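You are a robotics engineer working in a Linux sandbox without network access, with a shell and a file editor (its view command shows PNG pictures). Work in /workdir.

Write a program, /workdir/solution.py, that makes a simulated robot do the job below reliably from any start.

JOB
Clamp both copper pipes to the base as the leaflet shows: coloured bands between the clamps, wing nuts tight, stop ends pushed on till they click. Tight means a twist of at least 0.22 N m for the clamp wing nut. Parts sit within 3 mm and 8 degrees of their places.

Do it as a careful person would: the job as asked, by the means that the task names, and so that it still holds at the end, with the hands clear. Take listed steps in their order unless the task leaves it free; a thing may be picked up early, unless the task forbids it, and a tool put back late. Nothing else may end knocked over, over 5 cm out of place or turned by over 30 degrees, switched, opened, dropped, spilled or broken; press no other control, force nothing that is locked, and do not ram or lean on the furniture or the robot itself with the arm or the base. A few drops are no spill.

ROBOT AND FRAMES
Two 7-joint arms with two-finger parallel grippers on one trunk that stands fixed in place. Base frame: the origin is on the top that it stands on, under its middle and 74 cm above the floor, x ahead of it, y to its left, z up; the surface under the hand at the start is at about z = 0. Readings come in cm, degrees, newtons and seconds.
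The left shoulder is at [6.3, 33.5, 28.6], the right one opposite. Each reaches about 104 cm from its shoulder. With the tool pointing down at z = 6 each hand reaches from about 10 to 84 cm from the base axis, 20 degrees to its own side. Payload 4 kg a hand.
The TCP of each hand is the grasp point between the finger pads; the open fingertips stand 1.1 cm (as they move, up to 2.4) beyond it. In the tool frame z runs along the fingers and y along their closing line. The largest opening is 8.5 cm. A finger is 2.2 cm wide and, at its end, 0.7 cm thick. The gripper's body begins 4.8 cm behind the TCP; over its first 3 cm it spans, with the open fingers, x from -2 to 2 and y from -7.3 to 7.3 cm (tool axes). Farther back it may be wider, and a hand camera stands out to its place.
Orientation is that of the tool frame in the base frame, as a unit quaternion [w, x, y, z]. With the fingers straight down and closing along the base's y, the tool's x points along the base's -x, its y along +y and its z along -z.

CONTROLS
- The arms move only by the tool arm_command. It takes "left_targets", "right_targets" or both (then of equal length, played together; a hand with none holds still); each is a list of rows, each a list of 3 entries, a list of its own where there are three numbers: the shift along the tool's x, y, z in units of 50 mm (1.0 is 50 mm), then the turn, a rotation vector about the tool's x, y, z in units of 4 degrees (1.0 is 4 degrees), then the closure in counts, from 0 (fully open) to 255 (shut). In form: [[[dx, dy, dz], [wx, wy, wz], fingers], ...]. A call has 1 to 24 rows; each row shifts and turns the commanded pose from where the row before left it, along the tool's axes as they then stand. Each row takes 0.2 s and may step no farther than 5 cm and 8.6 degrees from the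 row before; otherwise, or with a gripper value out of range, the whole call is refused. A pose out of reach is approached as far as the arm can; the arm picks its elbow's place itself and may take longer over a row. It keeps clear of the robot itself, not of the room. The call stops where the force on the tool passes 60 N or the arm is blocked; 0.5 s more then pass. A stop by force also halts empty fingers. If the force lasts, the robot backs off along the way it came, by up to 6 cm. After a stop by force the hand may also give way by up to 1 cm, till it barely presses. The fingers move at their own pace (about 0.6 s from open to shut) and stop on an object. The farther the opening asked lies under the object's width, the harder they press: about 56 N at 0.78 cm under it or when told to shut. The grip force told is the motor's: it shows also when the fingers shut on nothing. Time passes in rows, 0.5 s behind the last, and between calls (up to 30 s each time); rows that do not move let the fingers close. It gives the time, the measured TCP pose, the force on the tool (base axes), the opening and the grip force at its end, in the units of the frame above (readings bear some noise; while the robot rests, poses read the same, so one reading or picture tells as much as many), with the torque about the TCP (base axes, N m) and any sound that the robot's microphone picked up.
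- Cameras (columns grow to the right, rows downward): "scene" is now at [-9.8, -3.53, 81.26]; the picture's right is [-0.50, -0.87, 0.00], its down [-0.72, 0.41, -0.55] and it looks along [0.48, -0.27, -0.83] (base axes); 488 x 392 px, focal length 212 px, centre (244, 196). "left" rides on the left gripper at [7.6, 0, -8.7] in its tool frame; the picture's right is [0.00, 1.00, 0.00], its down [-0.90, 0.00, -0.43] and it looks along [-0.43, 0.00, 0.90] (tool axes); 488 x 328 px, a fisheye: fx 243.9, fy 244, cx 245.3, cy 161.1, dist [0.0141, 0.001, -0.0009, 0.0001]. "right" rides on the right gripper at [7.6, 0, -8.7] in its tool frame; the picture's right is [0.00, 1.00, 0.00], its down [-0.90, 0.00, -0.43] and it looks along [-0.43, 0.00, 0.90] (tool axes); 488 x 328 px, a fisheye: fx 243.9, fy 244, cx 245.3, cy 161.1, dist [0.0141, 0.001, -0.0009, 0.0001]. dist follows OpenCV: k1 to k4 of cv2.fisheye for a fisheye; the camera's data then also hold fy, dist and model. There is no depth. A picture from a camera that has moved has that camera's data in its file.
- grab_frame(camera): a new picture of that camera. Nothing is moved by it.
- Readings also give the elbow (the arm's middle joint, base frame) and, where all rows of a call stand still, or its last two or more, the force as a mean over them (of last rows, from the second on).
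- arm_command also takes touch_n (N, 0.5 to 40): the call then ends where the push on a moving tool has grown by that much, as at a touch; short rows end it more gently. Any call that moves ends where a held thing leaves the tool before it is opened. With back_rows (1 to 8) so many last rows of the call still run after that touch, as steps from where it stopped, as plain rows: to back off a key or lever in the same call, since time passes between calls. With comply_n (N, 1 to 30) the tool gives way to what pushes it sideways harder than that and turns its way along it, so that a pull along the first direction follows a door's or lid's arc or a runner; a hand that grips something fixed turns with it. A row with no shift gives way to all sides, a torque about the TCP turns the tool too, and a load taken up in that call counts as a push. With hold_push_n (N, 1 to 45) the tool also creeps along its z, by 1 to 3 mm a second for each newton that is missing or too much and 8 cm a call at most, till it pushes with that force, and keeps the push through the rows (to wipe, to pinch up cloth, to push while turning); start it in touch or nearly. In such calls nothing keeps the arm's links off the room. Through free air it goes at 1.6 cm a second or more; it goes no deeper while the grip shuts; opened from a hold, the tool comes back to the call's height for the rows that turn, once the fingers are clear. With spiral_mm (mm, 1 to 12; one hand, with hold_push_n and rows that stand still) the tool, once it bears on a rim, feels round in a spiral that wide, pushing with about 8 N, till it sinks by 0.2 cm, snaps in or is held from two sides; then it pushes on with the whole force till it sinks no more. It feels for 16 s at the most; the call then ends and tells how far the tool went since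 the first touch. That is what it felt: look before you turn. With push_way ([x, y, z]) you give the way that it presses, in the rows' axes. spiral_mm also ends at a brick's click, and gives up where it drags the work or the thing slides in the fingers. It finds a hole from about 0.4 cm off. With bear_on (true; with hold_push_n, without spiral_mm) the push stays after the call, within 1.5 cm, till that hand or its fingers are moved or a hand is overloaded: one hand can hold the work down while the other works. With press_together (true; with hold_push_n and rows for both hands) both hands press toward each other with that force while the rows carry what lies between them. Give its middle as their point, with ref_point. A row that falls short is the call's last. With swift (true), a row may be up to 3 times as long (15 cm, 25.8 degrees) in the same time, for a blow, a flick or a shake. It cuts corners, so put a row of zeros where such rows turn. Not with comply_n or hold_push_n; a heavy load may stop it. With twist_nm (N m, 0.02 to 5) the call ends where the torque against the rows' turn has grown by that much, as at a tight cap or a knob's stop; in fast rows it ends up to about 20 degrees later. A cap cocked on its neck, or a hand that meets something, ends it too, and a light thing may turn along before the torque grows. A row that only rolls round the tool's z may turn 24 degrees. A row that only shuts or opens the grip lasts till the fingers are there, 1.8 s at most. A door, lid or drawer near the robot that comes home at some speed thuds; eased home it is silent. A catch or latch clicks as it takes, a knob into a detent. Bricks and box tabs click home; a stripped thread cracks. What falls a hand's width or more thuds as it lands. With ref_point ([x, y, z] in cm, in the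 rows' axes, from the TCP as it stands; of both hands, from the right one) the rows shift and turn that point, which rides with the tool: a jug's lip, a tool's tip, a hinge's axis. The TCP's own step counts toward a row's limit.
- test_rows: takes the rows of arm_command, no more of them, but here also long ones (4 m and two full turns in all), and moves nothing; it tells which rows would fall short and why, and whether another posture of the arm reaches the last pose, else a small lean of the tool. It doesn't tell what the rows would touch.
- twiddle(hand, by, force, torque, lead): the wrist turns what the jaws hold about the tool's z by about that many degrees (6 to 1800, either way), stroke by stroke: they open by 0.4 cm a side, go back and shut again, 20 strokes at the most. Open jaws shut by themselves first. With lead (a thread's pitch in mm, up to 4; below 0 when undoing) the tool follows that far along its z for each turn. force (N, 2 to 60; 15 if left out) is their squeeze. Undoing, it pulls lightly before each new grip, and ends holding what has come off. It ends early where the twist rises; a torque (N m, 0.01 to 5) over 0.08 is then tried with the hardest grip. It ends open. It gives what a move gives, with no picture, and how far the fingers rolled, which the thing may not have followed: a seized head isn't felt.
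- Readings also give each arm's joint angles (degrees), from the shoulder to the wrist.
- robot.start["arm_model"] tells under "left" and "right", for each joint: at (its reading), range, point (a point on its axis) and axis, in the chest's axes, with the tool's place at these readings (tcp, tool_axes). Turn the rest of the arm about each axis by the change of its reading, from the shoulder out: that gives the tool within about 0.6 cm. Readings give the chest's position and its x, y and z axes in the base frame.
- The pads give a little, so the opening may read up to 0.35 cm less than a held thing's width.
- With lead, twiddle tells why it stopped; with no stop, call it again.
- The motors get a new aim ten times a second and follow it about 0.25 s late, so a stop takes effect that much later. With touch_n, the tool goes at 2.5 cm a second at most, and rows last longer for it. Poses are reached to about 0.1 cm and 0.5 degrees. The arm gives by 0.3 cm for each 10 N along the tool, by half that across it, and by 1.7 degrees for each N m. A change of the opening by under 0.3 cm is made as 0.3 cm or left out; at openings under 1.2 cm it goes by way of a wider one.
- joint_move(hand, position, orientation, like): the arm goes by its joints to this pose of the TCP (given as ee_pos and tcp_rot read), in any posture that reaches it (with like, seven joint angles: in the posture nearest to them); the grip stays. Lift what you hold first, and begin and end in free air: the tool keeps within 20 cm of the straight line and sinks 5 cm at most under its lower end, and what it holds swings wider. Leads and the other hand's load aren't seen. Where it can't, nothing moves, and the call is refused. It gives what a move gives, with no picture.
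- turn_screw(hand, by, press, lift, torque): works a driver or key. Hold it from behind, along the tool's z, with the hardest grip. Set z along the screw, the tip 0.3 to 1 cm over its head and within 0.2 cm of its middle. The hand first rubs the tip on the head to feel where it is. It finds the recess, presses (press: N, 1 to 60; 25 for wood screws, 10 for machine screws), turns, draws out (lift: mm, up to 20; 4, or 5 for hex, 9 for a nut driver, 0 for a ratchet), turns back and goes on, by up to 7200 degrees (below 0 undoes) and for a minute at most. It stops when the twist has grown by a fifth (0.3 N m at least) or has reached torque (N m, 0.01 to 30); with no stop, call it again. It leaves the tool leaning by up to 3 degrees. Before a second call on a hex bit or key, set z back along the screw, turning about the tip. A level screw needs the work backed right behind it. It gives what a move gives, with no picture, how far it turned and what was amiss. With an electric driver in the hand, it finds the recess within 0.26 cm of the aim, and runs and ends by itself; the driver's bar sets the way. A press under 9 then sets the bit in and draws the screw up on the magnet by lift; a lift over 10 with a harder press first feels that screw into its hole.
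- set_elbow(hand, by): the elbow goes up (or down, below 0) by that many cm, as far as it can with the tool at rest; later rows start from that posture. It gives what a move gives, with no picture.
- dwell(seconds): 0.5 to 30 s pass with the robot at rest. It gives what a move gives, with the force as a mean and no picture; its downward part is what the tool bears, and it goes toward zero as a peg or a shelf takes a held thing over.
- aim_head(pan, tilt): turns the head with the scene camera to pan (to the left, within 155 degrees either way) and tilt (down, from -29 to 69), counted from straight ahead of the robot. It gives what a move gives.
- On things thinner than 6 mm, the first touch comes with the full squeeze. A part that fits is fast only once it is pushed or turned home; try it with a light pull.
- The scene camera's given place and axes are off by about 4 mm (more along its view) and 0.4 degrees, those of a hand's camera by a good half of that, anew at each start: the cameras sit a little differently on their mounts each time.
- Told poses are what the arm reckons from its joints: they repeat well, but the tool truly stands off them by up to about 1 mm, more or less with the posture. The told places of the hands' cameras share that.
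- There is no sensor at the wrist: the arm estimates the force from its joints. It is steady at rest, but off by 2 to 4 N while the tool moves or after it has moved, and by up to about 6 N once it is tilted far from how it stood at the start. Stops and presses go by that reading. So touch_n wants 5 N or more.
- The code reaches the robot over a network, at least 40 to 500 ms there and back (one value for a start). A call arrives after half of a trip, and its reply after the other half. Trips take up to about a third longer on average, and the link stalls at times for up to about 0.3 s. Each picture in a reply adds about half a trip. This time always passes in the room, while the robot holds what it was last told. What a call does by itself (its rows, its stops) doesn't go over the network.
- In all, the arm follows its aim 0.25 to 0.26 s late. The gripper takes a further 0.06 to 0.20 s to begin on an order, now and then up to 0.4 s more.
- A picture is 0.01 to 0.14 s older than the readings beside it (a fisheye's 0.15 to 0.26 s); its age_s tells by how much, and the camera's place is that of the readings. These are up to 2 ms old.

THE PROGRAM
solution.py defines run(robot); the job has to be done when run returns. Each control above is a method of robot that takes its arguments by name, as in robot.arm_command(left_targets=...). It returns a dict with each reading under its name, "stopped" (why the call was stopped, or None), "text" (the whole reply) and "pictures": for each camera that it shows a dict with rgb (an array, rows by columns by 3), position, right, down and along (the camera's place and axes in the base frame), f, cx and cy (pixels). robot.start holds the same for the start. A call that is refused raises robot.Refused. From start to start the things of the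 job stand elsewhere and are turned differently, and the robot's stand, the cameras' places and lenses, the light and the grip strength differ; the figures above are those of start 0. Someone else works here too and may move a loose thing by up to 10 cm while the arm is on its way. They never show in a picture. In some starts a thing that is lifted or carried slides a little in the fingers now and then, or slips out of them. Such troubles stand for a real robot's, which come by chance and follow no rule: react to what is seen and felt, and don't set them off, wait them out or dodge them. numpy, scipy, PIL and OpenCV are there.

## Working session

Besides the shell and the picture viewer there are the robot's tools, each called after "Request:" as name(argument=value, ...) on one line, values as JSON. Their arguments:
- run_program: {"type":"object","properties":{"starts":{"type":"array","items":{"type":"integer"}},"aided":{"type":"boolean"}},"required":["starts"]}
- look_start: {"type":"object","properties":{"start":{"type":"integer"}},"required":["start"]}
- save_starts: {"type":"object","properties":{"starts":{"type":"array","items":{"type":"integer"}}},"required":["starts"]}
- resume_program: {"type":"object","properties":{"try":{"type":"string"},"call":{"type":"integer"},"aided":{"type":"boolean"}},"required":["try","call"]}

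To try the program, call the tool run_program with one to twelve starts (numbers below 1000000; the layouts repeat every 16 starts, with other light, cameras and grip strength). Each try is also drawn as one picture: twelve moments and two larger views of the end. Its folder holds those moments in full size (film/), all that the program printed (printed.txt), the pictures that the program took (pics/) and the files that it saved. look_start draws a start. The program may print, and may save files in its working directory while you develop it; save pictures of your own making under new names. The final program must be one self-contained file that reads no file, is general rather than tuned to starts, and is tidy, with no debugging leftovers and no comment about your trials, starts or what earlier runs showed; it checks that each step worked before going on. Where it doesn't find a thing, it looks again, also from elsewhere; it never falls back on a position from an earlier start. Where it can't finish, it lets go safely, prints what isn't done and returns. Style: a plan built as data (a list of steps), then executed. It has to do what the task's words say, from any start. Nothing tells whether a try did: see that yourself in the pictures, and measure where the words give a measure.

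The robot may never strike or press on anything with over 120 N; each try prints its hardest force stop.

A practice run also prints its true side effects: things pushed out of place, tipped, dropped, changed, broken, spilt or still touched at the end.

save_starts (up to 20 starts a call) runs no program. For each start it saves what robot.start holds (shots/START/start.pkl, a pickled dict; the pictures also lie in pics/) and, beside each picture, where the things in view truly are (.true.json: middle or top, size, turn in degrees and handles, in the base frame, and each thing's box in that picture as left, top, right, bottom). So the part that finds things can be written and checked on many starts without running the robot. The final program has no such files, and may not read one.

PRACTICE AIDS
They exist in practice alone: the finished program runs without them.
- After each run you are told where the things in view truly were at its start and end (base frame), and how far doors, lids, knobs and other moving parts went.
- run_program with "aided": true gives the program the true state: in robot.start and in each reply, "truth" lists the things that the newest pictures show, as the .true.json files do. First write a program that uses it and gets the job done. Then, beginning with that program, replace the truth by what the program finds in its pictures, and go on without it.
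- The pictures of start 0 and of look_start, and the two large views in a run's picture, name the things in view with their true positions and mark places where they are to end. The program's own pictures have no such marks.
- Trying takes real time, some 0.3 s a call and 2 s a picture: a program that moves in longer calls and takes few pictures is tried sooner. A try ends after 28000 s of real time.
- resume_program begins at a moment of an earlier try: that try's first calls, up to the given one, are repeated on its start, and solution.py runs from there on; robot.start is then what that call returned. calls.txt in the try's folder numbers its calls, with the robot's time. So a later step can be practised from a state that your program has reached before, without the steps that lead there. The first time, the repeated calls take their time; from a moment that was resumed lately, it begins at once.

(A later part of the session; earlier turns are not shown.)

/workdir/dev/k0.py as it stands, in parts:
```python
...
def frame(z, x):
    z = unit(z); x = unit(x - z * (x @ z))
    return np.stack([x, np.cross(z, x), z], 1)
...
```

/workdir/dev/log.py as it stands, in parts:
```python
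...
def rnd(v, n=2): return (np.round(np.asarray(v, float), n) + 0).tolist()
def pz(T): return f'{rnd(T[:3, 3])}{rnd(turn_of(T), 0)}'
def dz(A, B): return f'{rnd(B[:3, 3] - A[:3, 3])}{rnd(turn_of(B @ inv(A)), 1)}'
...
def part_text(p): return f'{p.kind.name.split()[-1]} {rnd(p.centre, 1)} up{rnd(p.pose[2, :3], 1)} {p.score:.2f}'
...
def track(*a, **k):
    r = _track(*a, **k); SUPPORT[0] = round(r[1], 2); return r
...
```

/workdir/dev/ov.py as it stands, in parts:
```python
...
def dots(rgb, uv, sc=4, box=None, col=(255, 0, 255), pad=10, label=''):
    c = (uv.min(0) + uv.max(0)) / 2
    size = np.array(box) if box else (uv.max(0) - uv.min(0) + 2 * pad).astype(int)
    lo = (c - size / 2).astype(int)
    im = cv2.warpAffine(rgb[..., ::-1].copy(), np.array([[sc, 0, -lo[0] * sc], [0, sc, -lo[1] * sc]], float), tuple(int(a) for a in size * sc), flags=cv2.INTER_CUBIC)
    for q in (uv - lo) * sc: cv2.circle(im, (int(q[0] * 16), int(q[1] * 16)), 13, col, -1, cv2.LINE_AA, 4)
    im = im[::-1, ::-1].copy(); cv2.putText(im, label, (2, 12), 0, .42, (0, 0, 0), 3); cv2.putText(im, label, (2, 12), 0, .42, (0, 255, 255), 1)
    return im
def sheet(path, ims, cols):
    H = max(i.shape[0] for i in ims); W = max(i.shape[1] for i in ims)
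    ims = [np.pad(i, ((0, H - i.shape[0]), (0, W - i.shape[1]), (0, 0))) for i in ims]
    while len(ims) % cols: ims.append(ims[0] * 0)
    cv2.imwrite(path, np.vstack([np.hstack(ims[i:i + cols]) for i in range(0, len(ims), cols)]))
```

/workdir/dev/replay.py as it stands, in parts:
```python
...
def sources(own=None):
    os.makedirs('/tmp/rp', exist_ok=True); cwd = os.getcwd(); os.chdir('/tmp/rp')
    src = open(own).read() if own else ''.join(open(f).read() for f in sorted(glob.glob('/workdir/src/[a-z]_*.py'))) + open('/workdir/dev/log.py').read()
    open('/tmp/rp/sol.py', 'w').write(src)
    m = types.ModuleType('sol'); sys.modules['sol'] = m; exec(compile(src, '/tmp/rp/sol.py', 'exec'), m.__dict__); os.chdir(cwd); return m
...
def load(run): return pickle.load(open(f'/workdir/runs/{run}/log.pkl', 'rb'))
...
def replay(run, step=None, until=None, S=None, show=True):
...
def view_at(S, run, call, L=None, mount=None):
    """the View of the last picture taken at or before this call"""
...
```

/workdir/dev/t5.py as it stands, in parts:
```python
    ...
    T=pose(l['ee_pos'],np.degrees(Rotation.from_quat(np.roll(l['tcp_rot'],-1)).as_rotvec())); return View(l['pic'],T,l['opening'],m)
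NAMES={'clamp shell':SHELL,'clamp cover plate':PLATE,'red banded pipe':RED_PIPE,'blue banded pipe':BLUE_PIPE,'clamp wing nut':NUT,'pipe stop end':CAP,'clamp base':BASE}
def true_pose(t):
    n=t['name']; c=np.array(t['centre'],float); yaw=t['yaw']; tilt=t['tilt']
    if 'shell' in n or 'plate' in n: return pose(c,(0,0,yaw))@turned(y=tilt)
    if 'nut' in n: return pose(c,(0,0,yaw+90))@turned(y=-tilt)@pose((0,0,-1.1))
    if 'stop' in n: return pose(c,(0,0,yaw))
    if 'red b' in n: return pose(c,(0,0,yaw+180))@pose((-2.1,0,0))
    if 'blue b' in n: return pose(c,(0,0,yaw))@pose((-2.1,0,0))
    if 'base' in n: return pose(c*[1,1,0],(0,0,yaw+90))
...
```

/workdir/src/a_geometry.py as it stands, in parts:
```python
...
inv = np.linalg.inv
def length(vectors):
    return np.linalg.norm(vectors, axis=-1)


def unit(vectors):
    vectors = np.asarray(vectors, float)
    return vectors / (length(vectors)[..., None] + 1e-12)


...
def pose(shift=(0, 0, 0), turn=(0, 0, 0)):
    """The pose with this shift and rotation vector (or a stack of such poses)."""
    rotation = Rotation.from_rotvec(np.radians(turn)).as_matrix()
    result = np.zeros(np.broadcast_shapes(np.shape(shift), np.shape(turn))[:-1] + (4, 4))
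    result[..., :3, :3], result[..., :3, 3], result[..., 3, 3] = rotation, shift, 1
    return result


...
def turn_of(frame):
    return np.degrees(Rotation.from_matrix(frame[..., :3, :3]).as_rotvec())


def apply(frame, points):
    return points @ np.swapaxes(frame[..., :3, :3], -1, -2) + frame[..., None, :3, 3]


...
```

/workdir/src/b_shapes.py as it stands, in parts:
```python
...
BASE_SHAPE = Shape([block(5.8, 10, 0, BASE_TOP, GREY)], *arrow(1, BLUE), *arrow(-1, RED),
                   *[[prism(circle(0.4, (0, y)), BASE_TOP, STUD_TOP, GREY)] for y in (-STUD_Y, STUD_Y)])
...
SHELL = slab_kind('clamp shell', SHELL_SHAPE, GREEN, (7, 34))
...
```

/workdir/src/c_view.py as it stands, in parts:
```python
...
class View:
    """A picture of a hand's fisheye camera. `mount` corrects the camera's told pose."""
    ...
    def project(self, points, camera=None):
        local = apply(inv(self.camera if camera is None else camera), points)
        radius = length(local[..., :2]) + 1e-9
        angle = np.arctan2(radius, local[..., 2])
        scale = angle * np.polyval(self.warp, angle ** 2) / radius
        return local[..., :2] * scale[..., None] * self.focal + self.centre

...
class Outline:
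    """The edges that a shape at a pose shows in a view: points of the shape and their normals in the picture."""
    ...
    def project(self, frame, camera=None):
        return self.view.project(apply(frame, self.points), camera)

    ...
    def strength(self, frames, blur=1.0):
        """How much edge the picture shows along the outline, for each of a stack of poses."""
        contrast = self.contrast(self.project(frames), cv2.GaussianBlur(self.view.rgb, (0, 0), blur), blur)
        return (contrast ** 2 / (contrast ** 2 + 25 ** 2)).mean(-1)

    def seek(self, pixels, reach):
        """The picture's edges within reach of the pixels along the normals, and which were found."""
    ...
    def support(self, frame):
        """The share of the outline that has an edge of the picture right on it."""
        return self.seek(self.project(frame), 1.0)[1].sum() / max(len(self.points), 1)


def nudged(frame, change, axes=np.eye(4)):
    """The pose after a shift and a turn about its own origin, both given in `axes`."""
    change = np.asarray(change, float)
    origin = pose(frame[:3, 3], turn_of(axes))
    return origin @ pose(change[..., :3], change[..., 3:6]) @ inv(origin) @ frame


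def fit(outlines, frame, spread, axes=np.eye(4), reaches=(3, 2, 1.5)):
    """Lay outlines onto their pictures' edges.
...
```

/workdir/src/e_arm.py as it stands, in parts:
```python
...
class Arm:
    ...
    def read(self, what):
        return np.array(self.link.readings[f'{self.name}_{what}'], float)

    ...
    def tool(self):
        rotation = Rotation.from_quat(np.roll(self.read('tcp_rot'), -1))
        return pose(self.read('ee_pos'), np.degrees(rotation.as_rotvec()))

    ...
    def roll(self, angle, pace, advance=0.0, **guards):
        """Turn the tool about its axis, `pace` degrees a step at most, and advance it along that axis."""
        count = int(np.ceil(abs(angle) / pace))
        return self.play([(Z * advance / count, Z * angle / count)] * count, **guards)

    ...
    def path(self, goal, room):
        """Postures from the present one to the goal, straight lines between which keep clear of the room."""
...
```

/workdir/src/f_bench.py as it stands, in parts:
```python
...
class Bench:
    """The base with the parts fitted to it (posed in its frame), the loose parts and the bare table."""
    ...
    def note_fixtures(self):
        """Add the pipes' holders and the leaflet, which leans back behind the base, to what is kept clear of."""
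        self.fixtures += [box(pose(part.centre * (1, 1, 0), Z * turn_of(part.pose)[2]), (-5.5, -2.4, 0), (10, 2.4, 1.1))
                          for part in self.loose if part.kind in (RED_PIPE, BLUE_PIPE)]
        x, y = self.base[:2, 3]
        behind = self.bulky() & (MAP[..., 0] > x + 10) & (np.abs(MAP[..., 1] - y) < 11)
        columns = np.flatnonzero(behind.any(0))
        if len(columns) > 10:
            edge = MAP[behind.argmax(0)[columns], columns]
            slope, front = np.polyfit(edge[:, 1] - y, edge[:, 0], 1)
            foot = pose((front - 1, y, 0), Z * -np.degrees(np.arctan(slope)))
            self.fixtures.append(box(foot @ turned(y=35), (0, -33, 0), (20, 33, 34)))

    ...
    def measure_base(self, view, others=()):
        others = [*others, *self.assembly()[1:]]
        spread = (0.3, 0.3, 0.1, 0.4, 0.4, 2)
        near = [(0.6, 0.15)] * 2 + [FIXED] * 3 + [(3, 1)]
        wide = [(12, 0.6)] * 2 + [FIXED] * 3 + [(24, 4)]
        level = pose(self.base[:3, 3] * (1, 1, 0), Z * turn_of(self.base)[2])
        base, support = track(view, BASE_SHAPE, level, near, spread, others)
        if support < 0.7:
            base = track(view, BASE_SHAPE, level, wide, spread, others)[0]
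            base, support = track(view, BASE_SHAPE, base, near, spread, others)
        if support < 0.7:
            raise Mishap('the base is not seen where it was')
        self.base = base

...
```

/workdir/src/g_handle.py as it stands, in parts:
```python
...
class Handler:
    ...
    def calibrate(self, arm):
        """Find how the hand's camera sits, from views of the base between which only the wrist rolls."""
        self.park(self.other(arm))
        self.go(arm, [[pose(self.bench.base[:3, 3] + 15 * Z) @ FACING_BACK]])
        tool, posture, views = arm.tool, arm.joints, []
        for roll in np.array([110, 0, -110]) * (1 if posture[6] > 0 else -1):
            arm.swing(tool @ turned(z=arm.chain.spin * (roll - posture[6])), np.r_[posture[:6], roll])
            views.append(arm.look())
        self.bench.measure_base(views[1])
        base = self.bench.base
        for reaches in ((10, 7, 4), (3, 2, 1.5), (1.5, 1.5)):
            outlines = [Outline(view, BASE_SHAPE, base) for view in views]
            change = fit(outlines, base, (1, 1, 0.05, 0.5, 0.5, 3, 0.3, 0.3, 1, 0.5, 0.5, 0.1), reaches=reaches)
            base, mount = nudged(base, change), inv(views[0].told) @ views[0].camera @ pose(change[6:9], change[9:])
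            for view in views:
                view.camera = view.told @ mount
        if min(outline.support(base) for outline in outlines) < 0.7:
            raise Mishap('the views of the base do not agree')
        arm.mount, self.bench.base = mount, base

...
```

```bash
cd /workdir; head -50 runs/027_start0/trace.txt | cut -c1-220; tail -1 runs/027_start0/trace.txt
```

```text
   0    0.0 STEP 0 find the base and the parts cpu 0
  56   98.9   measure_base [-0.41, 1.06, -0.56][-0.3, -0.3, 0.2] s0.97 at [32.79, -18.13, -0.55] 
  70  132.9   measure_base [-0.06, -0.21, 0.58][-0.3, 0.0, -0.2] s0.98 at [32.92, -18.23, 0.03] 
  70  132.9   look_around base [33.11, -18.07, 0.03][0.0, 0.0, 0.0] mounts ['[-0.06, -0.02, 0.05][0.0, 0.0, 0.0]', '[-0.2, -0.28, -0.09][0.0, 0.0, 0.0]']
      plate [28.6, 2.0, 0.5] up[0.0, 0.0, 1.0] 0.95
      end [14.7, -5.9, 1.5] up[0.0, 0.0, 1.0] 0.87
      shell [21.4, 11.4, 0.9] up[0.0, 0.0, -1.0] 0.95
      shell [12.1, -13.3, 0.9] up[0.0, 0.0, 1.0] 0.93
      nut [35.1, 5.7, 1.0] up[-0.9, 0.0, -0.4] 0.90
      plate [20.8, -18.1, 0.5] up[0.0, 0.0, 1.0] 0.93
      pipe [45.3, -4.6, 1.2] up[0.0, 0.0, 1.0] 0.82
      nut [22.4, -21.5, 1.0] up[-0.9, 0.0, -0.4] 0.58
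      end [17.5, -28.9, 1.5] up[0.0, 0.0, 1.0] 0.90
      shell [15.4, -42.7, 0.9] up[0.0, 0.0, -1.0] 0.93
      nut [32.5, -42.2, 1.0] up[-0.9, 0.0, -0.4] 0.88
      shell [33.6, -55.0, 0.9] up[0.0, 0.0, 1.0] 0.94
      pipe [48.7, -35.8, 1.2] up[0.0, 0.0, 1.0] 0.86 cpu 16
  70  132.9 STEP 1 put a lower shell on stud 1 cpu 17
  70  132.9   choose shell [33.6, -55.0, 0.9] up[0.0, 0.0, 1.0] 0.94 cpu 6
  77  165.1   inspect right shell [33.4, -54.8, 0.8] up[0.0, 0.0, 1.0] 0.92 moved [0.3, 0.7] TRUE [33.4, -55.0, 0.9] -123.0 0 
  84  176.2   take right lean 15 open 6.68 q[-28.0, 23.0, -3.0, 120.0, 24.0, 41.0, 63.0] final 
  88  181.8   RECOVER <run_path>.Mishap: the clamp shell is not seen in the fingers as it should be ['run', 'action', 'put_on', 'feel_in', 'line_up', 'aim', 'measure_held']
  94  194.5    * arm_command stopped in row 10 (right hand): the force on the tool changed by as mu 
  96  196.9   set_down shell [30.0, -68.0, 0.9] up[0.0, 0.0, 1.0] 0.70 
  96  196.9 STEP 1 put a lower shell on stud 1 cpu 26
  96  196.9   choose shell [30.0, -68.0, 0.9] up[0.0, 0.0, 1.0] 0.70 cpu 5
 100  206.6   inspect right shell [30.1, -68.0, 0.8] up[0.0, 0.0, 1.0] 0.88 moved [0.1, 0.3] TRUE [29.9, -67.8, 0.9] 120.0 0 
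 111  221.8   take right lean 15 open 6.68 q[-56.0, 38.0, 1.0, 90.0, -1.0, 66.0, -2.0] final 
 115  228.6   RECOVER <run_path>.Mishap: the clamp shell is not seen in the fingers as it should be ['run', 'action', 'put_on', 'feel_in', 'line_up', 'aim', 'measure_held']
 121  241.2    * arm_command stopped in row 9 (right hand): the force on the tool changed by as muc 
 123  243.8   set_down shell [30.0, -68.0, 0.9] up[0.0, 0.0, 1.0] 0.70 
 123  243.8 STEP 1 put a lower shell on stud 1 cpu 34
 123  243.8   choose shell [30.0, -68.0, 0.9] up[0.0, 0.0, 1.0] 0.70 cpu 5
 127  253.6   inspect right shell [30.1, -68.0, 0.8] up[0.0, 0.0, 1.0] 0.86 moved [0.1, 0.2] TRUE [29.8, -67.8, 0.9] 120.0 0 
 134  263.7   take right lean 15 open 6.68 q[-56.0, 38.0, 1.0, 90.0, -2.0, 66.0, -3.0] final 
 138  270.6   RECOVER <run_path>.Mishap: the clamp shell is not seen in the fingers as it should be ['run', 'action', 'put_on', 'feel_in', 'line_up', 'aim', 'measure_held']
 144  283.4    * arm_command stopped in row 10 (right hand): the force on the tool changed by as mu 
 146  285.8   set_down shell [30.0, -68.0, 0.9] up[0.0, 0.0, 1.0] 0.70 
 146  285.8 STEP 1 put a lower shell on stud 1 cpu 42
 146  285.8   choose shell [30.0, -68.0, 0.9] up[0.0, 0.0, 1.0] 0.70 cpu 5
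 150  295.5   inspect right shell [30.1, -68.0, 0.8] up[0.0, 0.0, 1.0] 0.91 moved [0.1, 0.1] TRUE [29.9, -67.8, 0.9] 120.0 0 
 160  309.8   take right lean 15 open 6.72 q[-56.0, 39.0, 0.0, 90.0, -2.0, 67.0, -2.0] final 
 164  316.7   RECOVER <run_path>.Mishap: the clamp shell is not seen in the fingers as it should be ['run', 'action', 'put_on', 'feel_in', 'line_up', 'aim', 'measure_held']
 170  329.7    * arm_command stopped in row 10 (right hand): the force on the tool changed by as mu 
 172  332.4   set_down shell [30.0, -68.0, 0.9] up[0.0, 0.0, 1.0] 0.70 
 172  332.4 STEP 1 put a lower shell on stud 1 cpu 51
 172  332.4   choose shell [30.0, -68.0, 0.9] up[0.0, 0.0, 1.0] 0.70 cpu 5
 176  341.0   inspect right shell [30.1, -68.0, 0.8] up[0.0, 0.0, 1.0] 0.88 moved [0.1, 0.3] TRUE [29.8, -67.8, 0.9] 120.0 0 
 183  351.6   take right lean 15 open 6.72 q[-56.0, 39.0, 1.0, 90.0, -1.0, 67.0, -2.0] final 
 187  358.5   RECOVER <run_path>.Mishap: the clamp shell is not seen in the fingers as it should be ['run', 'action', 'put_on', 'feel_in', 'line_up', 'aim', 'measure_held']
 218  415.3 END cpu 67
```

```bash
cd /workdir && cat > /tmp/t.py <<'EOF'
import sys; sys.path.insert(0,'/workdir/dev')
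from replay import *; from ov import dots, sheet
run='027_start0'
S,job=replay(run,1,87,show=False)
arm=job.arms[1]; v=view_at(S,run,88,mount=arm.mount)
held=arm.held; F=v.tool@held.pose
o=S.Outline(v,held.kind.shape,F); print(len(o.points),o.support(F), S.pz(held.pose))
ranges = [(1, 0.12), S.FIXED, (1.0, 0.12), S.FIXED, (20, 4), S.FIXED]
G,s=S.track(v,held.kind.shape,F,ranges,(0.2, 0.1, 0.2, 1, 3, 1),axes=v.tool); print(S.dz(F,G),s)
o2=S.Outline(v,held.kind.shape,G)
sheet('/tmp/m.png',[dots(v.rgb.astype(np.uint8),o.project(F),2,(300,240)),dots(v.rgb.astype(np.uint8),o2.project(G),2,(300,240))],2)
EOF
python3 /tmp/t.py
```

```text
halt: end
388 0.38917525773195877 [-0.01, -0.03, 1.25][-178.0, 0.0, 24.0]
[-0.02, -1.87, -0.53][34.4, -2.1, 1.7] 0.3611111111111111
```

View /tmp/m.png

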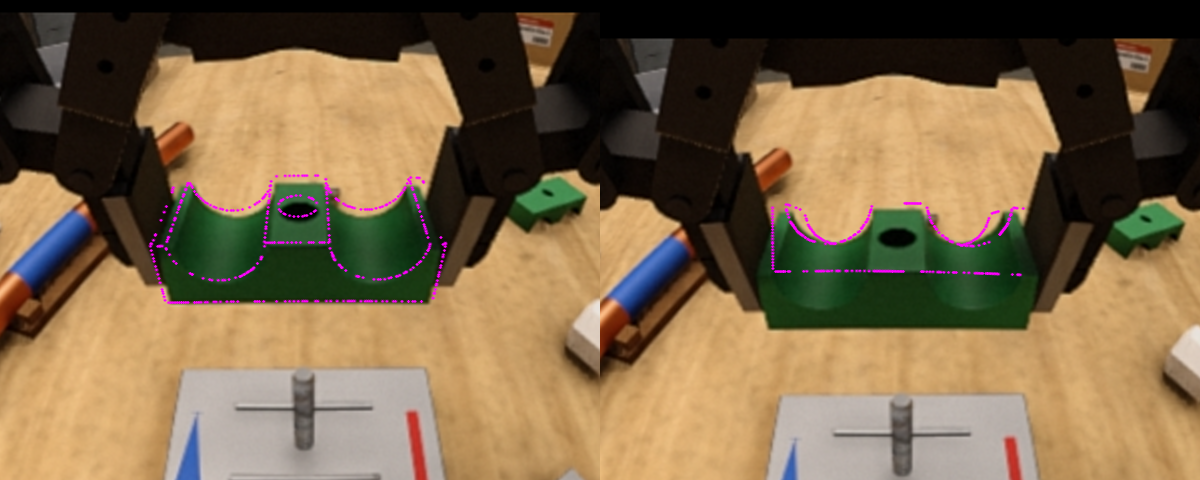

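```bash
cd /workdir && cat > /tmp/t.py <<'EOF'
import sys; sys.path.insert(0,'/workdir/dev')
from replay import *; from ov import dots, sheet
run='027_start0'
S,job=replay(run,1,87,show=False)
arm=job.arms[1]; v=view_at(S,run,88,mount=arm.mount)
held=arm.held; F=v.tool@held.pose; G=F
for reaches in ((5,3),(2,1.5)):
    o=S.Outline(v,held.kind.shape,G)
    G=S.nudged(G,S.fit([o],G,(0.2, 0.1, 0.2, 1, 3, 1),v.tool,reaches),v.tool)
o=S.Outline(v,held.kind.shape,G); print(S.dz(F,G),o.support(G), S.pz(G))
L=load(run); print([t for t in L['replies'][87][2]['truth'] if 'shell' in t['name']])
found=o.seek(o.project(G),1.0)[1]
sheet('/tmp/m.png',[dots(v.rgb.astype(np.uint8),o.project(G)[found],6,(180,90))],1)
EOF
python3 /tmp/t.py
```

```text
halt: end
[-0.02, -0.36, -0.43][1.5, -0.5, 0.2] 0.8743589743589744 [32.96, -24.45, 10.49][1.0, -2.0, 90.0]
[{'name': 'clamp shell', 'centre': [12.1, -13.3, 0.9], 'size': [3.0, 6.7, 1.8], 'yaw': 170.0, 'tilt': 0, 'foot_top_z': [0.0, 1.8]}, {'name': 'clamp shell', 'centre': [21.2, 11.6, 0.9], 'size': [3.0, 6.7, 1.8], 'yaw': -66.0, 'tilt': 180, 'foot_top_z': [0.0, 1.8]}, {'name': 'clamp shell', 'centre': [33.1, -24.4, 10.8], 'size': [3.0, 6.7, 1.8], 'yaw': -90.0, 'tilt': 2, 'foot_top_z': [9.9, 11.8]}, {'name': 'clamp shell', 'centre': [15.3, -42.8, 0.9], 'size': [3.0, 6.7, 1.8], 'yaw': -63.0, 'tilt': 180, 'foot_top_z': [0.0, 1.8]}]
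```

View /tmp/m.png

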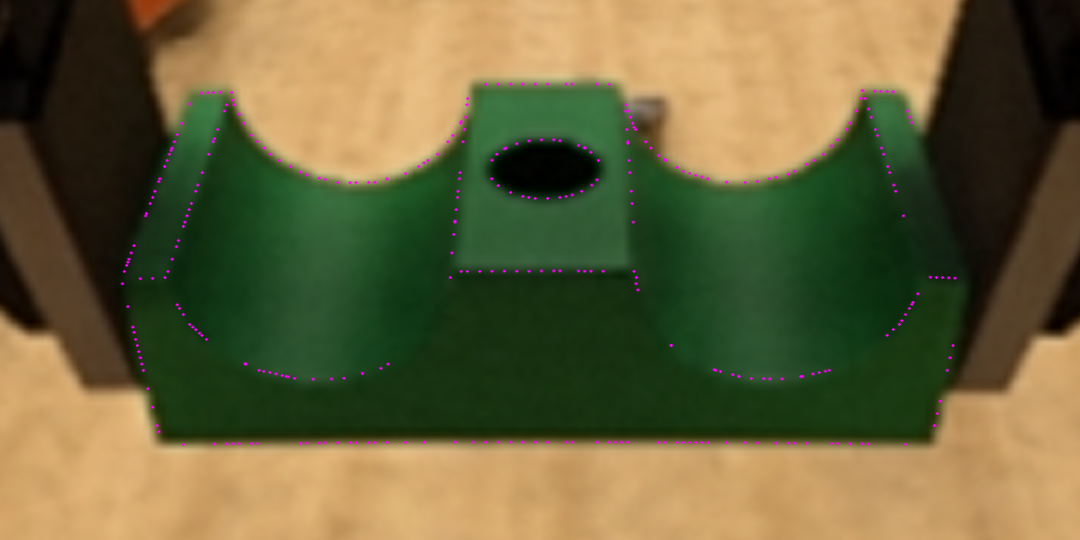

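```bash
cd /workdir && cat > /tmp/t.py <<'EOF'
import sys; sys.path.insert(0,'/workdir/dev')
from replay import *; from ov import dots, sheet
run='027_start0'; L=load(run); S=sources()
for call in (88,115,138,164,187):
    i=call-1; mount=L['states'][1]['mounts'][1]
    v=view_at(S,run,call,L,mount); t=[t for t in L['replies'][i][2]['truth'] if 'shell' in t['name'] and t['centre'][2]>5][0]
    F=G=S.pose(t['centre'],(0,0,90))
    for reaches in ((9,5),(3,2),(1.5,1.5)):
        o=S.Outline(v,S.SHELL.shape,G)
        G=S.nudged(G,S.fit([o],G,(0.3, 0.3, 0.3, 1, 3, 1),v.tool,reaches),v.tool)
    b=S.Bench(); b.base=L['states'][1]['base']; b.measure_base(v,[(S.SHELL.shape,G)])
    print(t['centre'],t['tilt'],S.dz(F,G),round(o.support(G),2),'base',S.dz(S.pose((33,-18,0)),b.base),'tool',S.pz(v.tool), 'in hand true',S.rnd((S.inv(v.tool)@F)[:3,3]))
print(mount.round(4), S.turn_of(mount))
r=L['replies'][87][2]['pictures']['right']; print({k:r[k] for k in r if k in('f','fy','cx','cy','dist')})
EOF
python3 /tmp/t.py; cat dev/t4.py; python3 -c "
import pickle,numpy as np
from scipy.spatial.transform import Rotation as R
M=pickle.load(open('/workdir/dev/mm.pkl','rb'))
for s in M:
  for h in M[s]: print(s,h,M[s][h][:3,3].round(2),np.degrees(R.from_matrix(M[s][h][:3,:3]).as_rotvec()).round(2))"
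```

```text
[33.1, -24.4, 10.8] 2 [-0.14, -0.04, -0.3][1.7, -0.6, -0.4] 0.86 base [-0.03, -0.04, -0.55][0.2, -0.4, -0.1] tool [33.0, -23.76, 12.12][120.0, 119.0, -15.0] in hand true [-0.27, 0.09, 1.44]
[33.1, -24.4, 11.0] 1 [-0.07, 0.01, -0.36][0.1, -0.8, -1.0] 0.87 base [-0.02, -0.05, -0.58][0.1, -0.3, -0.2] tool [33.08, -23.8, 12.09][120.0, 118.0, -15.0] in hand true [-0.31, 0.02, 1.21]
[33.1, -24.4, 11.0] 1 [-0.11, -0.05, -0.35][0.0, -0.8, -1.1] 0.84 base [-0.04, -0.06, -0.57][0.2, -0.3, -0.1] tool [33.03, -23.76, 12.1][120.0, 118.0, -15.0] in hand true [-0.34, 0.07, 1.23]
[33.1, -24.4, 11.0] 1 [-0.05, 0.0, -0.33][0.5, -0.5, -0.6] 0.89 base [-0.04, -0.01, -0.57][0.2, -0.2, -0.1] tool [33.11, -23.79, 12.09][120.0, 119.0, -15.0] in hand true [-0.32, -0.01, 1.21]
[33.1, -24.4, 10.6] 7 [-0.13, -0.01, -0.32][6.8, -0.8, -0.6] 0.84 base [-0.04, -0.02, -0.56][0.0, -0.1, -0.2] tool [33.03, -23.72, 12.12][120.0, 119.0, -15.0] in hand true [-0.28, 0.07, 1.64]
[[ 1.000e+00 -1.000e-04  5.200e-03 -2.034e-01]
 [ 1.000e-04  1.000e+00  1.500e-03 -2.784e-01]
 [-5.200e-03 -1.500e-03  1.000e+00 -9.430e-02]
 [ 0.000e+00  0.000e+00  0.000e+00  1.000e+00]] [-0.08602388  0.29587614  0.00799281]
{'f': 243.9, 'cx': 245.3, 'cy': 161.1, 'fy': 244.0, 'dist': array([ 0.0141,  0.001 , -0.0009,  0.0001])}
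from t3 import *
from t2 import true_pose
def mounts(L):
    out={}; B0=[t for l in L for t in l['truth'] if t['name']=='clamp base'][0]['centre']
    for h in('left','right'):
        vs=[logview(l) for l in L if l['tag']=='cal' and l['hand']==h]; B=pose((*B0[:2],0)); m=np.eye(4)
        for reaches in ((10,7,4),(3,2,1.5),(1.5,1.5)):
            O=[Outline(v,BASE_SHAPE,B) for v in vs]
            c=fit(O,B,[1,1,.05,.5,.5,3,.3,.3,1,.5,.5,.1],reaches=reaches); B=nudged(B,c,np.eye(4)); m=m@pose(c[6:9],c[9:])
            for v in vs: v.camera=v.told@m
        print(h[0],(B[:3,3]-[*B0[:2],0]).round(2),turn_of(B).round(2),m[:3,3].round(2),turn_of(m).round(2),[float(round(o.support(B),2)) for o in O]); out[h]=m
    return out
if __name__=='__main__':
    ims=[]; MM={}
    for s in (17,3,9,13,22):
        L=pickle.load(open(f'runs/026_start{s}/log.pkl','rb')); M=MM[s]=mounts(L)
        for l in L:
            if 'stop' in l['tag'] and s in (17,13,22) or 'banded' in l['tag'] and s in (17,):
                v=logview(l,M[l['hand']]); t=min([t for t in l['truth'] if t['name']==l['tag']],key=lambda t:length(np.subtract(t['centre'],l['ee_pos'])))
                sh,P=true_pose(t); P0=P
                for r in ((3,2),(1.5,1.5)):
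                    o=Outline(v,sh,P); c=fit([o],P,[.3,.3,.05,.5,.5,5],reaches=r); P=nudged(P,c,np.eye(4))
                o=Outline(v,sh,P); print(l['tag'][:9],(P[:3,3]-P0[:3,3]).round(2),turn_of(P@inv(P0)).round(1),o.support(P).round(2))
                if 'stop' in l['tag']: ims.append(dots(l['pic']['rgb'],o.project(P),5.5,box=(62,66)))
                else: pp=dots(l['pic']['rgb'],o.project(P),2.2,box=(155,330))
    pickle.dump(MM,open('dev/mm.pkl','wb'))
    sheet('v/a.png',ims[:8],4); cv2.imwrite('v/b.png',np.rot90(pp))
17 left [ 0.07 -0.04 -0.08] [-0.19  0.07 -0.  ]
17 right [-0.15  0.14 -0.05] [-0.46  0.16  0.01]
3 left [-0.04 -0.26 -0.06] [-0.27  0.19  0.01]
3 right [-0.09  0.22 -0.86] [-0.    0.49  0.01]
9 left [ 0.04 -0.16 -0.38] [-0.11  0.11 -0.  ]
9 right [ 0.04  0.31 -0.51] [-0.15 -0.25 -0.  ]
13 left [-0.2  -0.16  0.26] [-0.14  0.57  0.01]
13 right [-0.05 -0.06 -0.54] [0.17 0.23 0.01]
22 left [ 0.31  0.32 -0.17] [ 0.02 -0.2  -0.01]
22 right [-0.35 -0.08 -0.48] [-0.3   0.39  0.01]
```

```bash
cd /workdir && cat > /tmp/t.py <<'EOF'
import sys; sys.path.insert(0,'/workdir/dev')
from replay import *
from scipy.optimize import least_squares
S=sources(); globals().update({k:v for k,v in S.__dict__.items() if k not in('load','run')})
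def logview(l,m=np.eye(4)):
    T=pose(l['ee_pos'],np.degrees(Rotation.from_quat(np.roll(l['tcp_rot'],-1)).as_rotvec())); return View(l['pic'],T,l['opening'],m)
MM=pickle.load(open('dev/mm.pkl','rb'))
for s in (17,3,9,13,22):
    L=pickle.load(open(f'runs/026_start{s}/log.pkl','rb')); B0=[t for l in L for t in l['truth'] if t['name']=='clamp base'][0]['centre']; B=pose((*B0[:2],0))
    for h in('left','right'):
        vs=[logview(l,MM[s][h]) for l in L if l['hand']==h]
        O=[]
        for v in vs:
            if length(v.camera[:2,3]-B[:2,3])<30:
                o=Outline(v,BASE_SHAPE,B)
                if len(o.points)>200:
                    c=fit([o],B,(.3,.3,.3,1,1,1),reaches=(3,2,1.5)); G=nudged(B,c); o=Outline(v,BASE_SHAPE,G)
                    if o.support(G)>.85: e,f=o.seek(o.project(G),1.5); O.append((o,e,f,v.focal.copy()))
        for usef in (0,1):
            def res(x):
                out=[]
                for o,e,f,fo in O:
                    o.view.focal=fo*(1+x[6]/100*usef)
                    out.append(((e-o.project(nudged(B,[x[7],x[8],0,0,0,x[9]]),o.view.told@pose(x[:3],x[3:6])))*o.normals).sum(1)[f])
                return np.concatenate(out)
            r=least_squares(res,np.zeros(10),loss='soft_l1',f_scale=.5)
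            print(s,h[0],len(O),'mount',r.x[:6].round(2),'f%',r.x[6].round(2),'base',r.x[7:].round(2),'rms',np.median(np.abs(r.fun)).round(2))
EOF
python3 /tmp/t.py
```

```text
17 l 11 mount [ 0.01  0.1   0.18  0.09  0.16 -0.05] f% -1.34 base [-0.08 -0.02  0.1 ] rms 0.58
17 l 11 mount [ 0.02  0.09  0.27  0.06  0.14 -0.05] f% -0.29 base [-0.07 -0.01  0.1 ] rms 0.57
17 r 3 mount [ 0.13  0.17 -0.04 -0.39 -0.74  1.6 ] f% 0.48 base [ 0.04  0.07 -1.98] rms 0.32
17 r 3 mount [-0.04  0.18  0.44 -0.37 -0.18  0.45] f% -1.89 base [ 0.04  0.07 -0.71] rms 0.33
3 l 12 mount [-0.07 -0.19  0.26  0.03  0.19  0.06] f% -3.3 base [-0.08 -0.02  0.09] rms 0.59
3 l 12 mount [-0.07 -0.2   0.31  0.02  0.19  0.06] f% -0.2 base [-0.08 -0.02  0.09] rms 0.59
3 r 4 mount [-0.2   0.17 -0.88 -0.13  0.7   0.32] f% -2.53 base [-0.08  0.07  0.03] rms 0.26
3 r 4 mount [-0.29  0.15 -0.71 -0.15  0.91  0.28] f% -0.64 base [-0.08  0.07  0.12] rms 0.26
9 l 10 mount [ 0.09 -0.22 -0.15 -0.12  0.11 -0.22] f% 0.53 base [-0.12 -0.1  -0.02] rms 0.47
9 l 10 mount [ 0.09 -0.22 -0.2  -0.1   0.11 -0.22] f% 0.15 base [-0.12 -0.1  -0.02] rms 0.47
9 r 4 mount [-0.22  0.13 -0.45 -0.51  0.43 -0.45] f% 6.55 base [-0.08  0.07  0.58] rms 0.39
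9 r 4 mount [-0.31  0.17 -0.22 -0.44  0.64 -0.42] f% -0.87 base [-0.08  0.07  0.59] rms 0.39
13 l 8 mount [ 0.01 -0.1   0.45 -0.04  0.07  0.15] f% 1.32 base [ 0.01 -0.13 -0.22] rms 0.5
13 l 8 mount [ 0.01 -0.09  0.42 -0.02  0.08  0.15] f% 0.13 base [ 0.01 -0.13 -0.22] rms 0.5
13 r 7 mount [ 0.07 -0.13 -0.31  0.07 -0.08  0.08] f% -0.29 base [-0.06  0.08 -0.07] rms 0.57
13 r 7 mount [ 0.06 -0.12 -0.15  0.11 -0.05  0.06] f% -0.56 base [-0.06  0.09 -0.05] rms 0.57
22 l 8 mount [ 0.24  0.35  0.02  0.08 -0.07 -0.13] f% -2.53 base [0.07 0.06 0.15] rms 0.58
22 l 8 mount [ 0.32  0.29  0.22 -0.05 -0.26 -0.11] f% -0.81 base [0.07 0.06 0.16] rms 0.55
22 r 9 mount [-0.22 -0.01 -0.29 -0.18  0.08  0.26] f% 3.63 base [-0.01  0.05 -0.11] rms 0.49
22 r 9 mount [-0.21  0.   -0.34 -0.16  0.06  0.26] f% 0.2 base [-0.02  0.05 -0.1 ] rms 0.5
```

```bash
cd /workdir && python3 - <<'EOF'
p='/workdir/src/g_handle.py'; s=open(p).read()
s=s.replace('''        base = self.bench.base
        for reaches in ((10, 7, 4), (3, 2, 1.5), (1.5, 1.5)):
            outlines''','''        base = self.bench.base
        for reaches in ((10, 7, 4), (3, 2, 1.5), (1.5, 1.5)):
            base = levelled(base)
            outlines''').replace("(1, 1, 0.05, 0.5, 0.5, 3, 0.3,","(1, 1, 0, 0.5, 0.5, 3, 0.3,")
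open(p,'w').write(s)
p='/workdir/src/a_geometry.py'; s=open(p).read()
s=s.replace('''def apply(frame''','''def levelled(frame):
    """The level pose on the table under this one."""
    return pose(frame[:3, 3] * (1, 1, 0), Z * np.degrees(np.arctan2(frame[1, 0], frame[0, 0])))


def apply(frame''')
open(p,'w').write(s)
p='/workdir/src/f_bench.py'; s=open(p).read()
s=s.replace("pose(part.centre * (1, 1, 0), Z * turn_of(part.pose)[2])","levelled(part.pose)")
s=s.replace("""        level = pose(self.base[:3, 3] * (1, 1, 0), Z * turn_of(self.base)[2])
""","""        level = levelled(self.base)
""")
open(p,'w').write(s)
EOF
cat > /tmp/t.py <<'EOF'
import sys,time; sys.path.insert(0,'/workdir/dev')
from replay import *; from ov import dots, sheet
run='027_start0'; L=load(run)
S,job=replay(run,None,70,show=False); mount=job.arms[1].mount; print([S.pz(a.mount) for a in job.arms],S.pz(job.bench.base))
for p in job.bench.loose: print(S.part_text(p))
for call in (88,115,138,164,187):
    i=call-1
    v=view_at(S,run,call,L,mount); t=[t for t in L['replies'][i][2]['truth'] if 'shell' in t['name'] and t['centre'][2]>5][0]
    F=G=S.pose(t['centre'],(0,0,90))
    for reaches in ((9,5),(3,2),(1.5,1.5)):
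        t0=time.time(); o=S.Outline(v,S.SHELL.shape,G); t1=time.time()
        G=S.nudged(G,S.fit([o],G,(0.3, 0.3, 0.3, 1, 3, 1),v.tool,reaches),v.tool)
    b=S.Bench(); b.base=L['states'][1]['base']; b.measure_base(v,[(S.SHELL.shape,G)])
    print(t['centre'],t['tilt'],S.dz(F,G),round(o.support(G),2),'base',S.dz(S.pose((33,-18,0)),b.base),round(t1-t0,3), o.strength(G).round(2), o.strength(G,1.5).round(2))
EOF
python3 /tmp/t.py
```

```text
halt: end
['[-0.1, -0.12, 0.09][0.0, 0.0, 0.0]', '[-0.21, -0.09, -0.6][0.0, 0.0, 0.0]'] [33.11, -18.05, 0.0][0.0, 0.0, 0.0]
pipe [45.4, -4.7, 1.9] up[0.0, 0.0, 1.0] 0.88
plate [28.5, 2.2, 0.5] up[0.0, 0.0, 1.0] 0.93
end [14.4, -5.9, 1.5] up[0.0, 0.0, 1.0] 0.86
shell [21.2, 11.7, 0.9] up[0.0, 0.0, -1.0] 0.96
shell [11.8, -13.3, 0.9] up[0.0, 0.0, 1.0] 0.94
nut [34.9, 6.0, 1.0] up[-0.9, 0.0, -0.4] 0.89
plate [20.2, -18.2, 0.5] up[0.0, 0.0, 1.0] 0.92
end [17.0, -29.0, 1.5] up[0.0, 0.0, 1.0] 0.86
shell [14.8, -42.8, 0.9] up[0.0, 0.0, -1.0] 0.93
nut [32.2, -42.0, 1.0] up[-0.9, 0.0, -0.4] 0.88
shell [33.3, -54.9, 0.9] up[0.0, 0.0, 1.0] 0.94
pipe [48.6, -35.9, 1.9] up[0.0, 0.0, 1.0] 0.86
[33.1, -24.4, 10.8] 2 [-0.15, 0.12, 0.22][1.6, -0.6, -0.3] 0.87 base [-0.04, 0.12, -0.03][-0.1, -0.3, -0.2] 0.011 0.62 0.64
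[33.1, -24.4, 11.0] 1 [-0.07, 0.16, 0.16][0.1, -0.8, -0.9] 0.88 base [-0.03, 0.1, -0.06][0.1, -0.4, -0.1] 0.012 0.63 0.65
[33.1, -24.4, 11.0] 1 [-0.11, 0.11, 0.18][-0.1, -0.8, -1.1] 0.86 base [-0.04, 0.11, -0.07][-0.2, -0.2, -0.1] 0.011 0.64 0.65
[33.1, -24.4, 11.0] 1 [-0.06, 0.16, 0.19][0.1, -0.6, -0.6] 0.86 base [-0.04, 0.13, -0.06][-0.1, -0.2, -0.2] 0.011 0.6 0.62
[33.1, -24.4, 10.6] 7 [-0.14, 0.14, 0.21][6.7, -0.8, -0.6] 0.86 base [-0.04, 0.12, -0.05][0.0, -0.2, -0.1] 0.012 0.61 0.63
```

```bash
cd /workdir && cat > /tmp/t.py <<'EOF'
import sys; sys.path.insert(0,'/workdir/dev')
from replay import *
from scipy.optimize import least_squares
S=sources(); globals().update({k:v for k,v in S.__dict__.items() if k not in('load','run')})
def logview(l,m=np.eye(4)):
    T=pose(l['ee_pos'],np.degrees(Rotation.from_quat(np.roll(l['tcp_rot'],-1)).as_rotvec())); return View(l['pic'],T,l['opening'],m)
MM=pickle.load(open('dev/mm.pkl','rb'))
for s in (17,3,9,13,22):
    L=pickle.load(open(f'runs/026_start{s}/log.pkl','rb')); B0=[t for l in L for t in l['truth'] if t['name']=='clamp base'][0]['centre']; B=pose((*B0[:2],0))
    for h in('left','right'):
        vs=[(l['tag'],logview(l,MM[s][h])) for l in L if l['hand']==h]
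        out=[]
        for tag,v in vs:
            if length(v.camera[:2,3]-B[:2,3])<30:
                o=Outline(v,BASE_SHAPE,B)
                if len(o.points)>200:
                    c=fit([o],B,(.5,.5,.5,1,1,1),reaches=(3,2,1.5)); G=nudged(B,c); o=Outline(v,BASE_SHAPE,G)
                    if o.support(G)>.85:
                        e,f=o.seek(o.project(G),1.5); r=((e-o.project(G))*o.normals).sum(1)[f]
                        ray=unit(B[:3,3]-v.camera[:3,3]); d=G[:3,3]-B[:3,3]
                        out.append(f'{tag[:3]} d{length(B[:3,3]-v.camera[:3,3]):.0f} z{d[2]:.2f} ray{d@ray:.2f} r{np.median(abs(r)):.2f}')
        if s in(17,22,13): print(s,h[0],' | '.join(out))
EOF
python3 /tmp/t.py; python3 - <<'EOF'
import pickle
L=pickle.load(open('/workdir/runs/026_start17/things.pkl','rb')); print([t for t in L if t['name']=='clamp base'])
EOF
```

```text
17 l sur d45 z-0.20 ray0.32 r0.28 | sur d46 z-0.22 ray0.34 r0.22 | sur d41 z-0.26 ray0.31 r0.12 | sur d40 z-0.32 ray0.35 r0.14 | cal d25 z0.01 ray-0.00 r0.22 | cal d25 z-0.05 ray0.07 r0.26 | cal d25 z-0.01 ray-0.01 r0.15 | cla d28 z0.19 ray-0.10 r0.26 | blu d25 z0.36 ray-0.15 r0.13 | pip d23 z0.08 ray0.10 r0.26 | pip d32 z0.10 ray0.11 r0.22
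17 r cal d25 z-0.01 ray0.01 r0.18 | cal d25 z-0.03 ray-0.02 r0.20 | cal d25 z0.02 ray-0.01 r0.32
13 l sur d44 z-0.07 ray0.10 r0.19 | sur d45 z-0.04 ray0.21 r0.25 | sur d41 z-0.08 ray0.20 r0.19 | sur d40 z-0.29 ray0.26 r0.14 | cal d25 z0.02 ray0.01 r0.21 | cal d25 z-0.01 ray-0.02 r0.17 | cal d25 z-0.01 ray-0.03 r0.16 | blu d23 z0.04 ray0.07 r0.19
13 r cal d25 z0.05 ray-0.01 r0.17 | cal d25 z-0.06 ray0.05 r0.11 | cal d25 z-0.02 ray-0.02 r0.25 | cla d22 z0.25 ray-0.29 r0.27 | pip d25 z-0.00 ray0.07 r0.31 | pip d31 z0.24 ray-0.15 r0.31 | pip d29 z0.43 ray-0.41 r0.46
22 l sur d49 z-0.37 ray0.41 r0.16 | cal d25 z-0.02 ray-0.02 r0.12 | cal d25 z-0.04 ray0.05 r0.20 | cal d25 z-0.00 ray0.03 r0.27 | cla d27 z0.24 ray-0.13 r0.39 | red d26 z0.19 ray-0.03 r0.26 | pip d20 z0.05 ray-0.04 r0.23 | pip d29 z-0.01 ray0.01 r0.28
22 r sur d44 z-0.14 ray0.20 r0.19 | sur d47 z-0.02 ray0.14 r0.26 | sur d43 z-0.55 ray0.63 r0.21 | sur d40 z-0.27 ray0.28 r0.16 | cal d25 z0.05 ray-0.06 r0.20 | cal d25 z-0.05 ray0.04 r0.25 | cal d25 z-0.06 ray0.06 r0.16 | blu d25 z-0.08 ray0.30 r0.23 | pip d22 z0.01 ray0.08 r0.15
[{'name': 'clamp base', 'centre': [33.0, 22.0, 2.8], 'size': [20.0, 11.6, 5.6], 'yaw': -90.0, 'tilt': 0, 'foot_top_z': [0.0, 5.6]}]
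```

```bash
cd /workdir && cat > /tmp/t.py <<'EOF'
import sys; sys.path.insert(0,'/workdir/dev')
from replay import *
from scipy.optimize import least_squares
S=sources(); globals().update({k:v for k,v in S.__dict__.items() if k not in('load','run')})
def logview(l,m=np.eye(4)):
    T=pose(l['ee_pos'],np.degrees(Rotation.from_quat(np.roll(l['tcp_rot'],-1)).as_rotvec())); return View(l['pic'],T,l['opening'],m)
MM=pickle.load(open('dev/mm.pkl','rb')); R={}
for s in (17,3,9,13,22):
    L=pickle.load(open(f'runs/026_start{s}/log.pkl','rb')); B0=[t for l in L for t in l['truth'] if t['name']=='clamp base'][0]['centre']; B=pose((*B0[:2],0))
    for l in L:
        if l['tag'] not in('cal','survey'): continue
        v=logview(l,MM[s][l['hand']])
        if length(v.camera[:2,3]-B[:2,3])>25: continue
        o=Outline(v,BASE_SHAPE,B); c=fit([o],B,(.5,.5,.5,1,1,1),reaches=(3,2,1.5)); G=nudged(B,c); o=Outline(v,BASE_SHAPE,G)
        if o.support(G)<.85: continue
        e,f=o.seek(o.project(G),1.5); P=o.points; r=((e-o.project(G))*o.normals).sum(1)
        for ax in (0,1):
            d=np.zeros_like(P); d[:,ax]=np.sign(P[:,ax])*.01
            slope=((v.project(apply(G,P+d))-o.project(G))*o.normals).sum(1)*100
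            scale=244/length(apply(G,P)-v.camera[:3,3]); ok=f&(abs(slope)>.7*scale)
            for p,rr,sl in zip(P[ok],r[ok],slope[ok]):
                a=abs(p); 
                if ax==0: key=('x',round(a[0],1) if a[2]<.85 and (a[0]>5.7 or abs(a[0]-4.515)<.03 or abs(a[0]-5.021)<.03) else 'stud' if a[2]>.85 else 'head', round(a[2]) if a[2]<.85 else 0)
                else: key=('y',round(a[1],1) if a[2]<.85 and(a[1]>9.95 or abs(a[1]-2.416)<.02 or abs(a[1]-7.56)<.03) else 'other',round(a[2]) if a[2]<.85 else 0)
                R.setdefault((l['tag'],)+key,[]).append(rr/sl)
for k in sorted(R,key=str): print(k,len(R[k]),np.median(R[k]).round(3),np.std(R[k]).round(3))
EOF
python3 /tmp/t.py | sed 's/np.float64//g'
```

```text
('cal', 'x', 'head', 1) 1106 0.01 0.034
('cal', 'x', 'stud', 0) 512 -0.015 0.086
('cal', 'x', (4.5), 1) 577 0.033 0.028
('cal', 'x', (5.0), 1) 473 0.006 0.022
('cal', 'x', (5.8), 0) 753 -0.033 0.021
('cal', 'x', (5.8), 1) 2896 -0.015 0.031
('cal', 'y', 'other', 0) 469 0.037 0.061
('cal', 'y', 'other', 1) 5 0.016 0.032
('cal', 'y', (10.0), 1) 1949 0.009 0.027
('cal', 'y', (2.4), 1) 118 0.014 0.069
('survey', 'x', 'head', 1) 560 0.001 0.054
('survey', 'x', 'stud', 0) 288 -0.012 0.086
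('survey', 'x', (4.5), 1) 732 0.025 0.035
('survey', 'x', (5.0), 1) 718 -0.001 0.032
('survey', 'x', (5.7), 1) 1 0.018 0.0
('survey', 'x', (5.8), 0) 362 -0.245 0.14
('survey', 'x', (5.8), 1) 1497 -0.017 0.056
('survey', 'y', 'other', 0) 289 0.058 0.112
('survey', 'y', 'other', 1) 5 -0.0 0.071
('survey', 'y', (10.0), 0) 220 -0.047 0.049
('survey', 'y', (10.0), 1) 889 0.013 0.053
('survey', 'y', (2.4), 1) 83 0.024 0.063
('survey', 'y', (7.6), 1) 1 -0.077 0.0
```

```bash
cd /workdir && cat > /tmp/t.py <<'EOF'
import sys; sys.path.insert(0,'/workdir/dev')
from t5 import *
from scipy.optimize import least_squares
MM=pickle.load(open('dev/mm.pkl','rb')); R={}
for s in (17,3,9,13,22):
    L=pickle.load(open(f'runs/026_start{s}/log.pkl','rb'))
    for l in L:
        if l['tag'] not in('clamp shell','clamp cover plate','pipe stop end'): continue
        v=logview(l,MM[s][l['hand']]); t=min([t for t in l['truth'] if t['name']==l['tag']],key=lambda t:length(np.subtract(t['centre'],l['ee_pos'])))
        P=G=true_pose(t); sh=NAMES[t['name']].shape
        for r in ((4,3),(2,1.5),(1.5,1.5)):
            o=Outline(v,sh,G); G=nudged(G,fit([o],G,(1,1,1,.1,.1,3),reaches=r))
        if o.support(G)<.7: continue
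        ray=unit(P[:3,3]-v.camera[:3,3]); d=G[:3,3]-P[:3,3]
        R.setdefault((l['tag'],t['tilt']),[]).append((d@ray,d[2],(d@v.tool[:3,0]),d@v.tool[:3,1]))
for k in R: print(k,len(R[k]),'ray,z,toolx,tooly',np.mean(R[k],0).round(2),np.std(R[k],0).round(2))
EOF
python3 /tmp/t.py
```

```text
('clamp shell', 180) 5 ray,z,toolx,tooly [-0.27  0.25  0.12  0.05] [0.03 0.03 0.05 0.05]
('clamp shell', 0) 8 ray,z,toolx,tooly [-0.12  0.09  0.08 -0.03] [0.05 0.05 0.03 0.09]
('clamp cover plate', 0) 8 ray,z,toolx,tooly [-0.14  0.15  0.   -0.  ] [0.06 0.06 0.09 0.08]
('pipe stop end', 90) 15 ray,z,toolx,tooly [-0.36  0.35  0.1  -0.03] [0.17 0.17 0.13 0.08]
```

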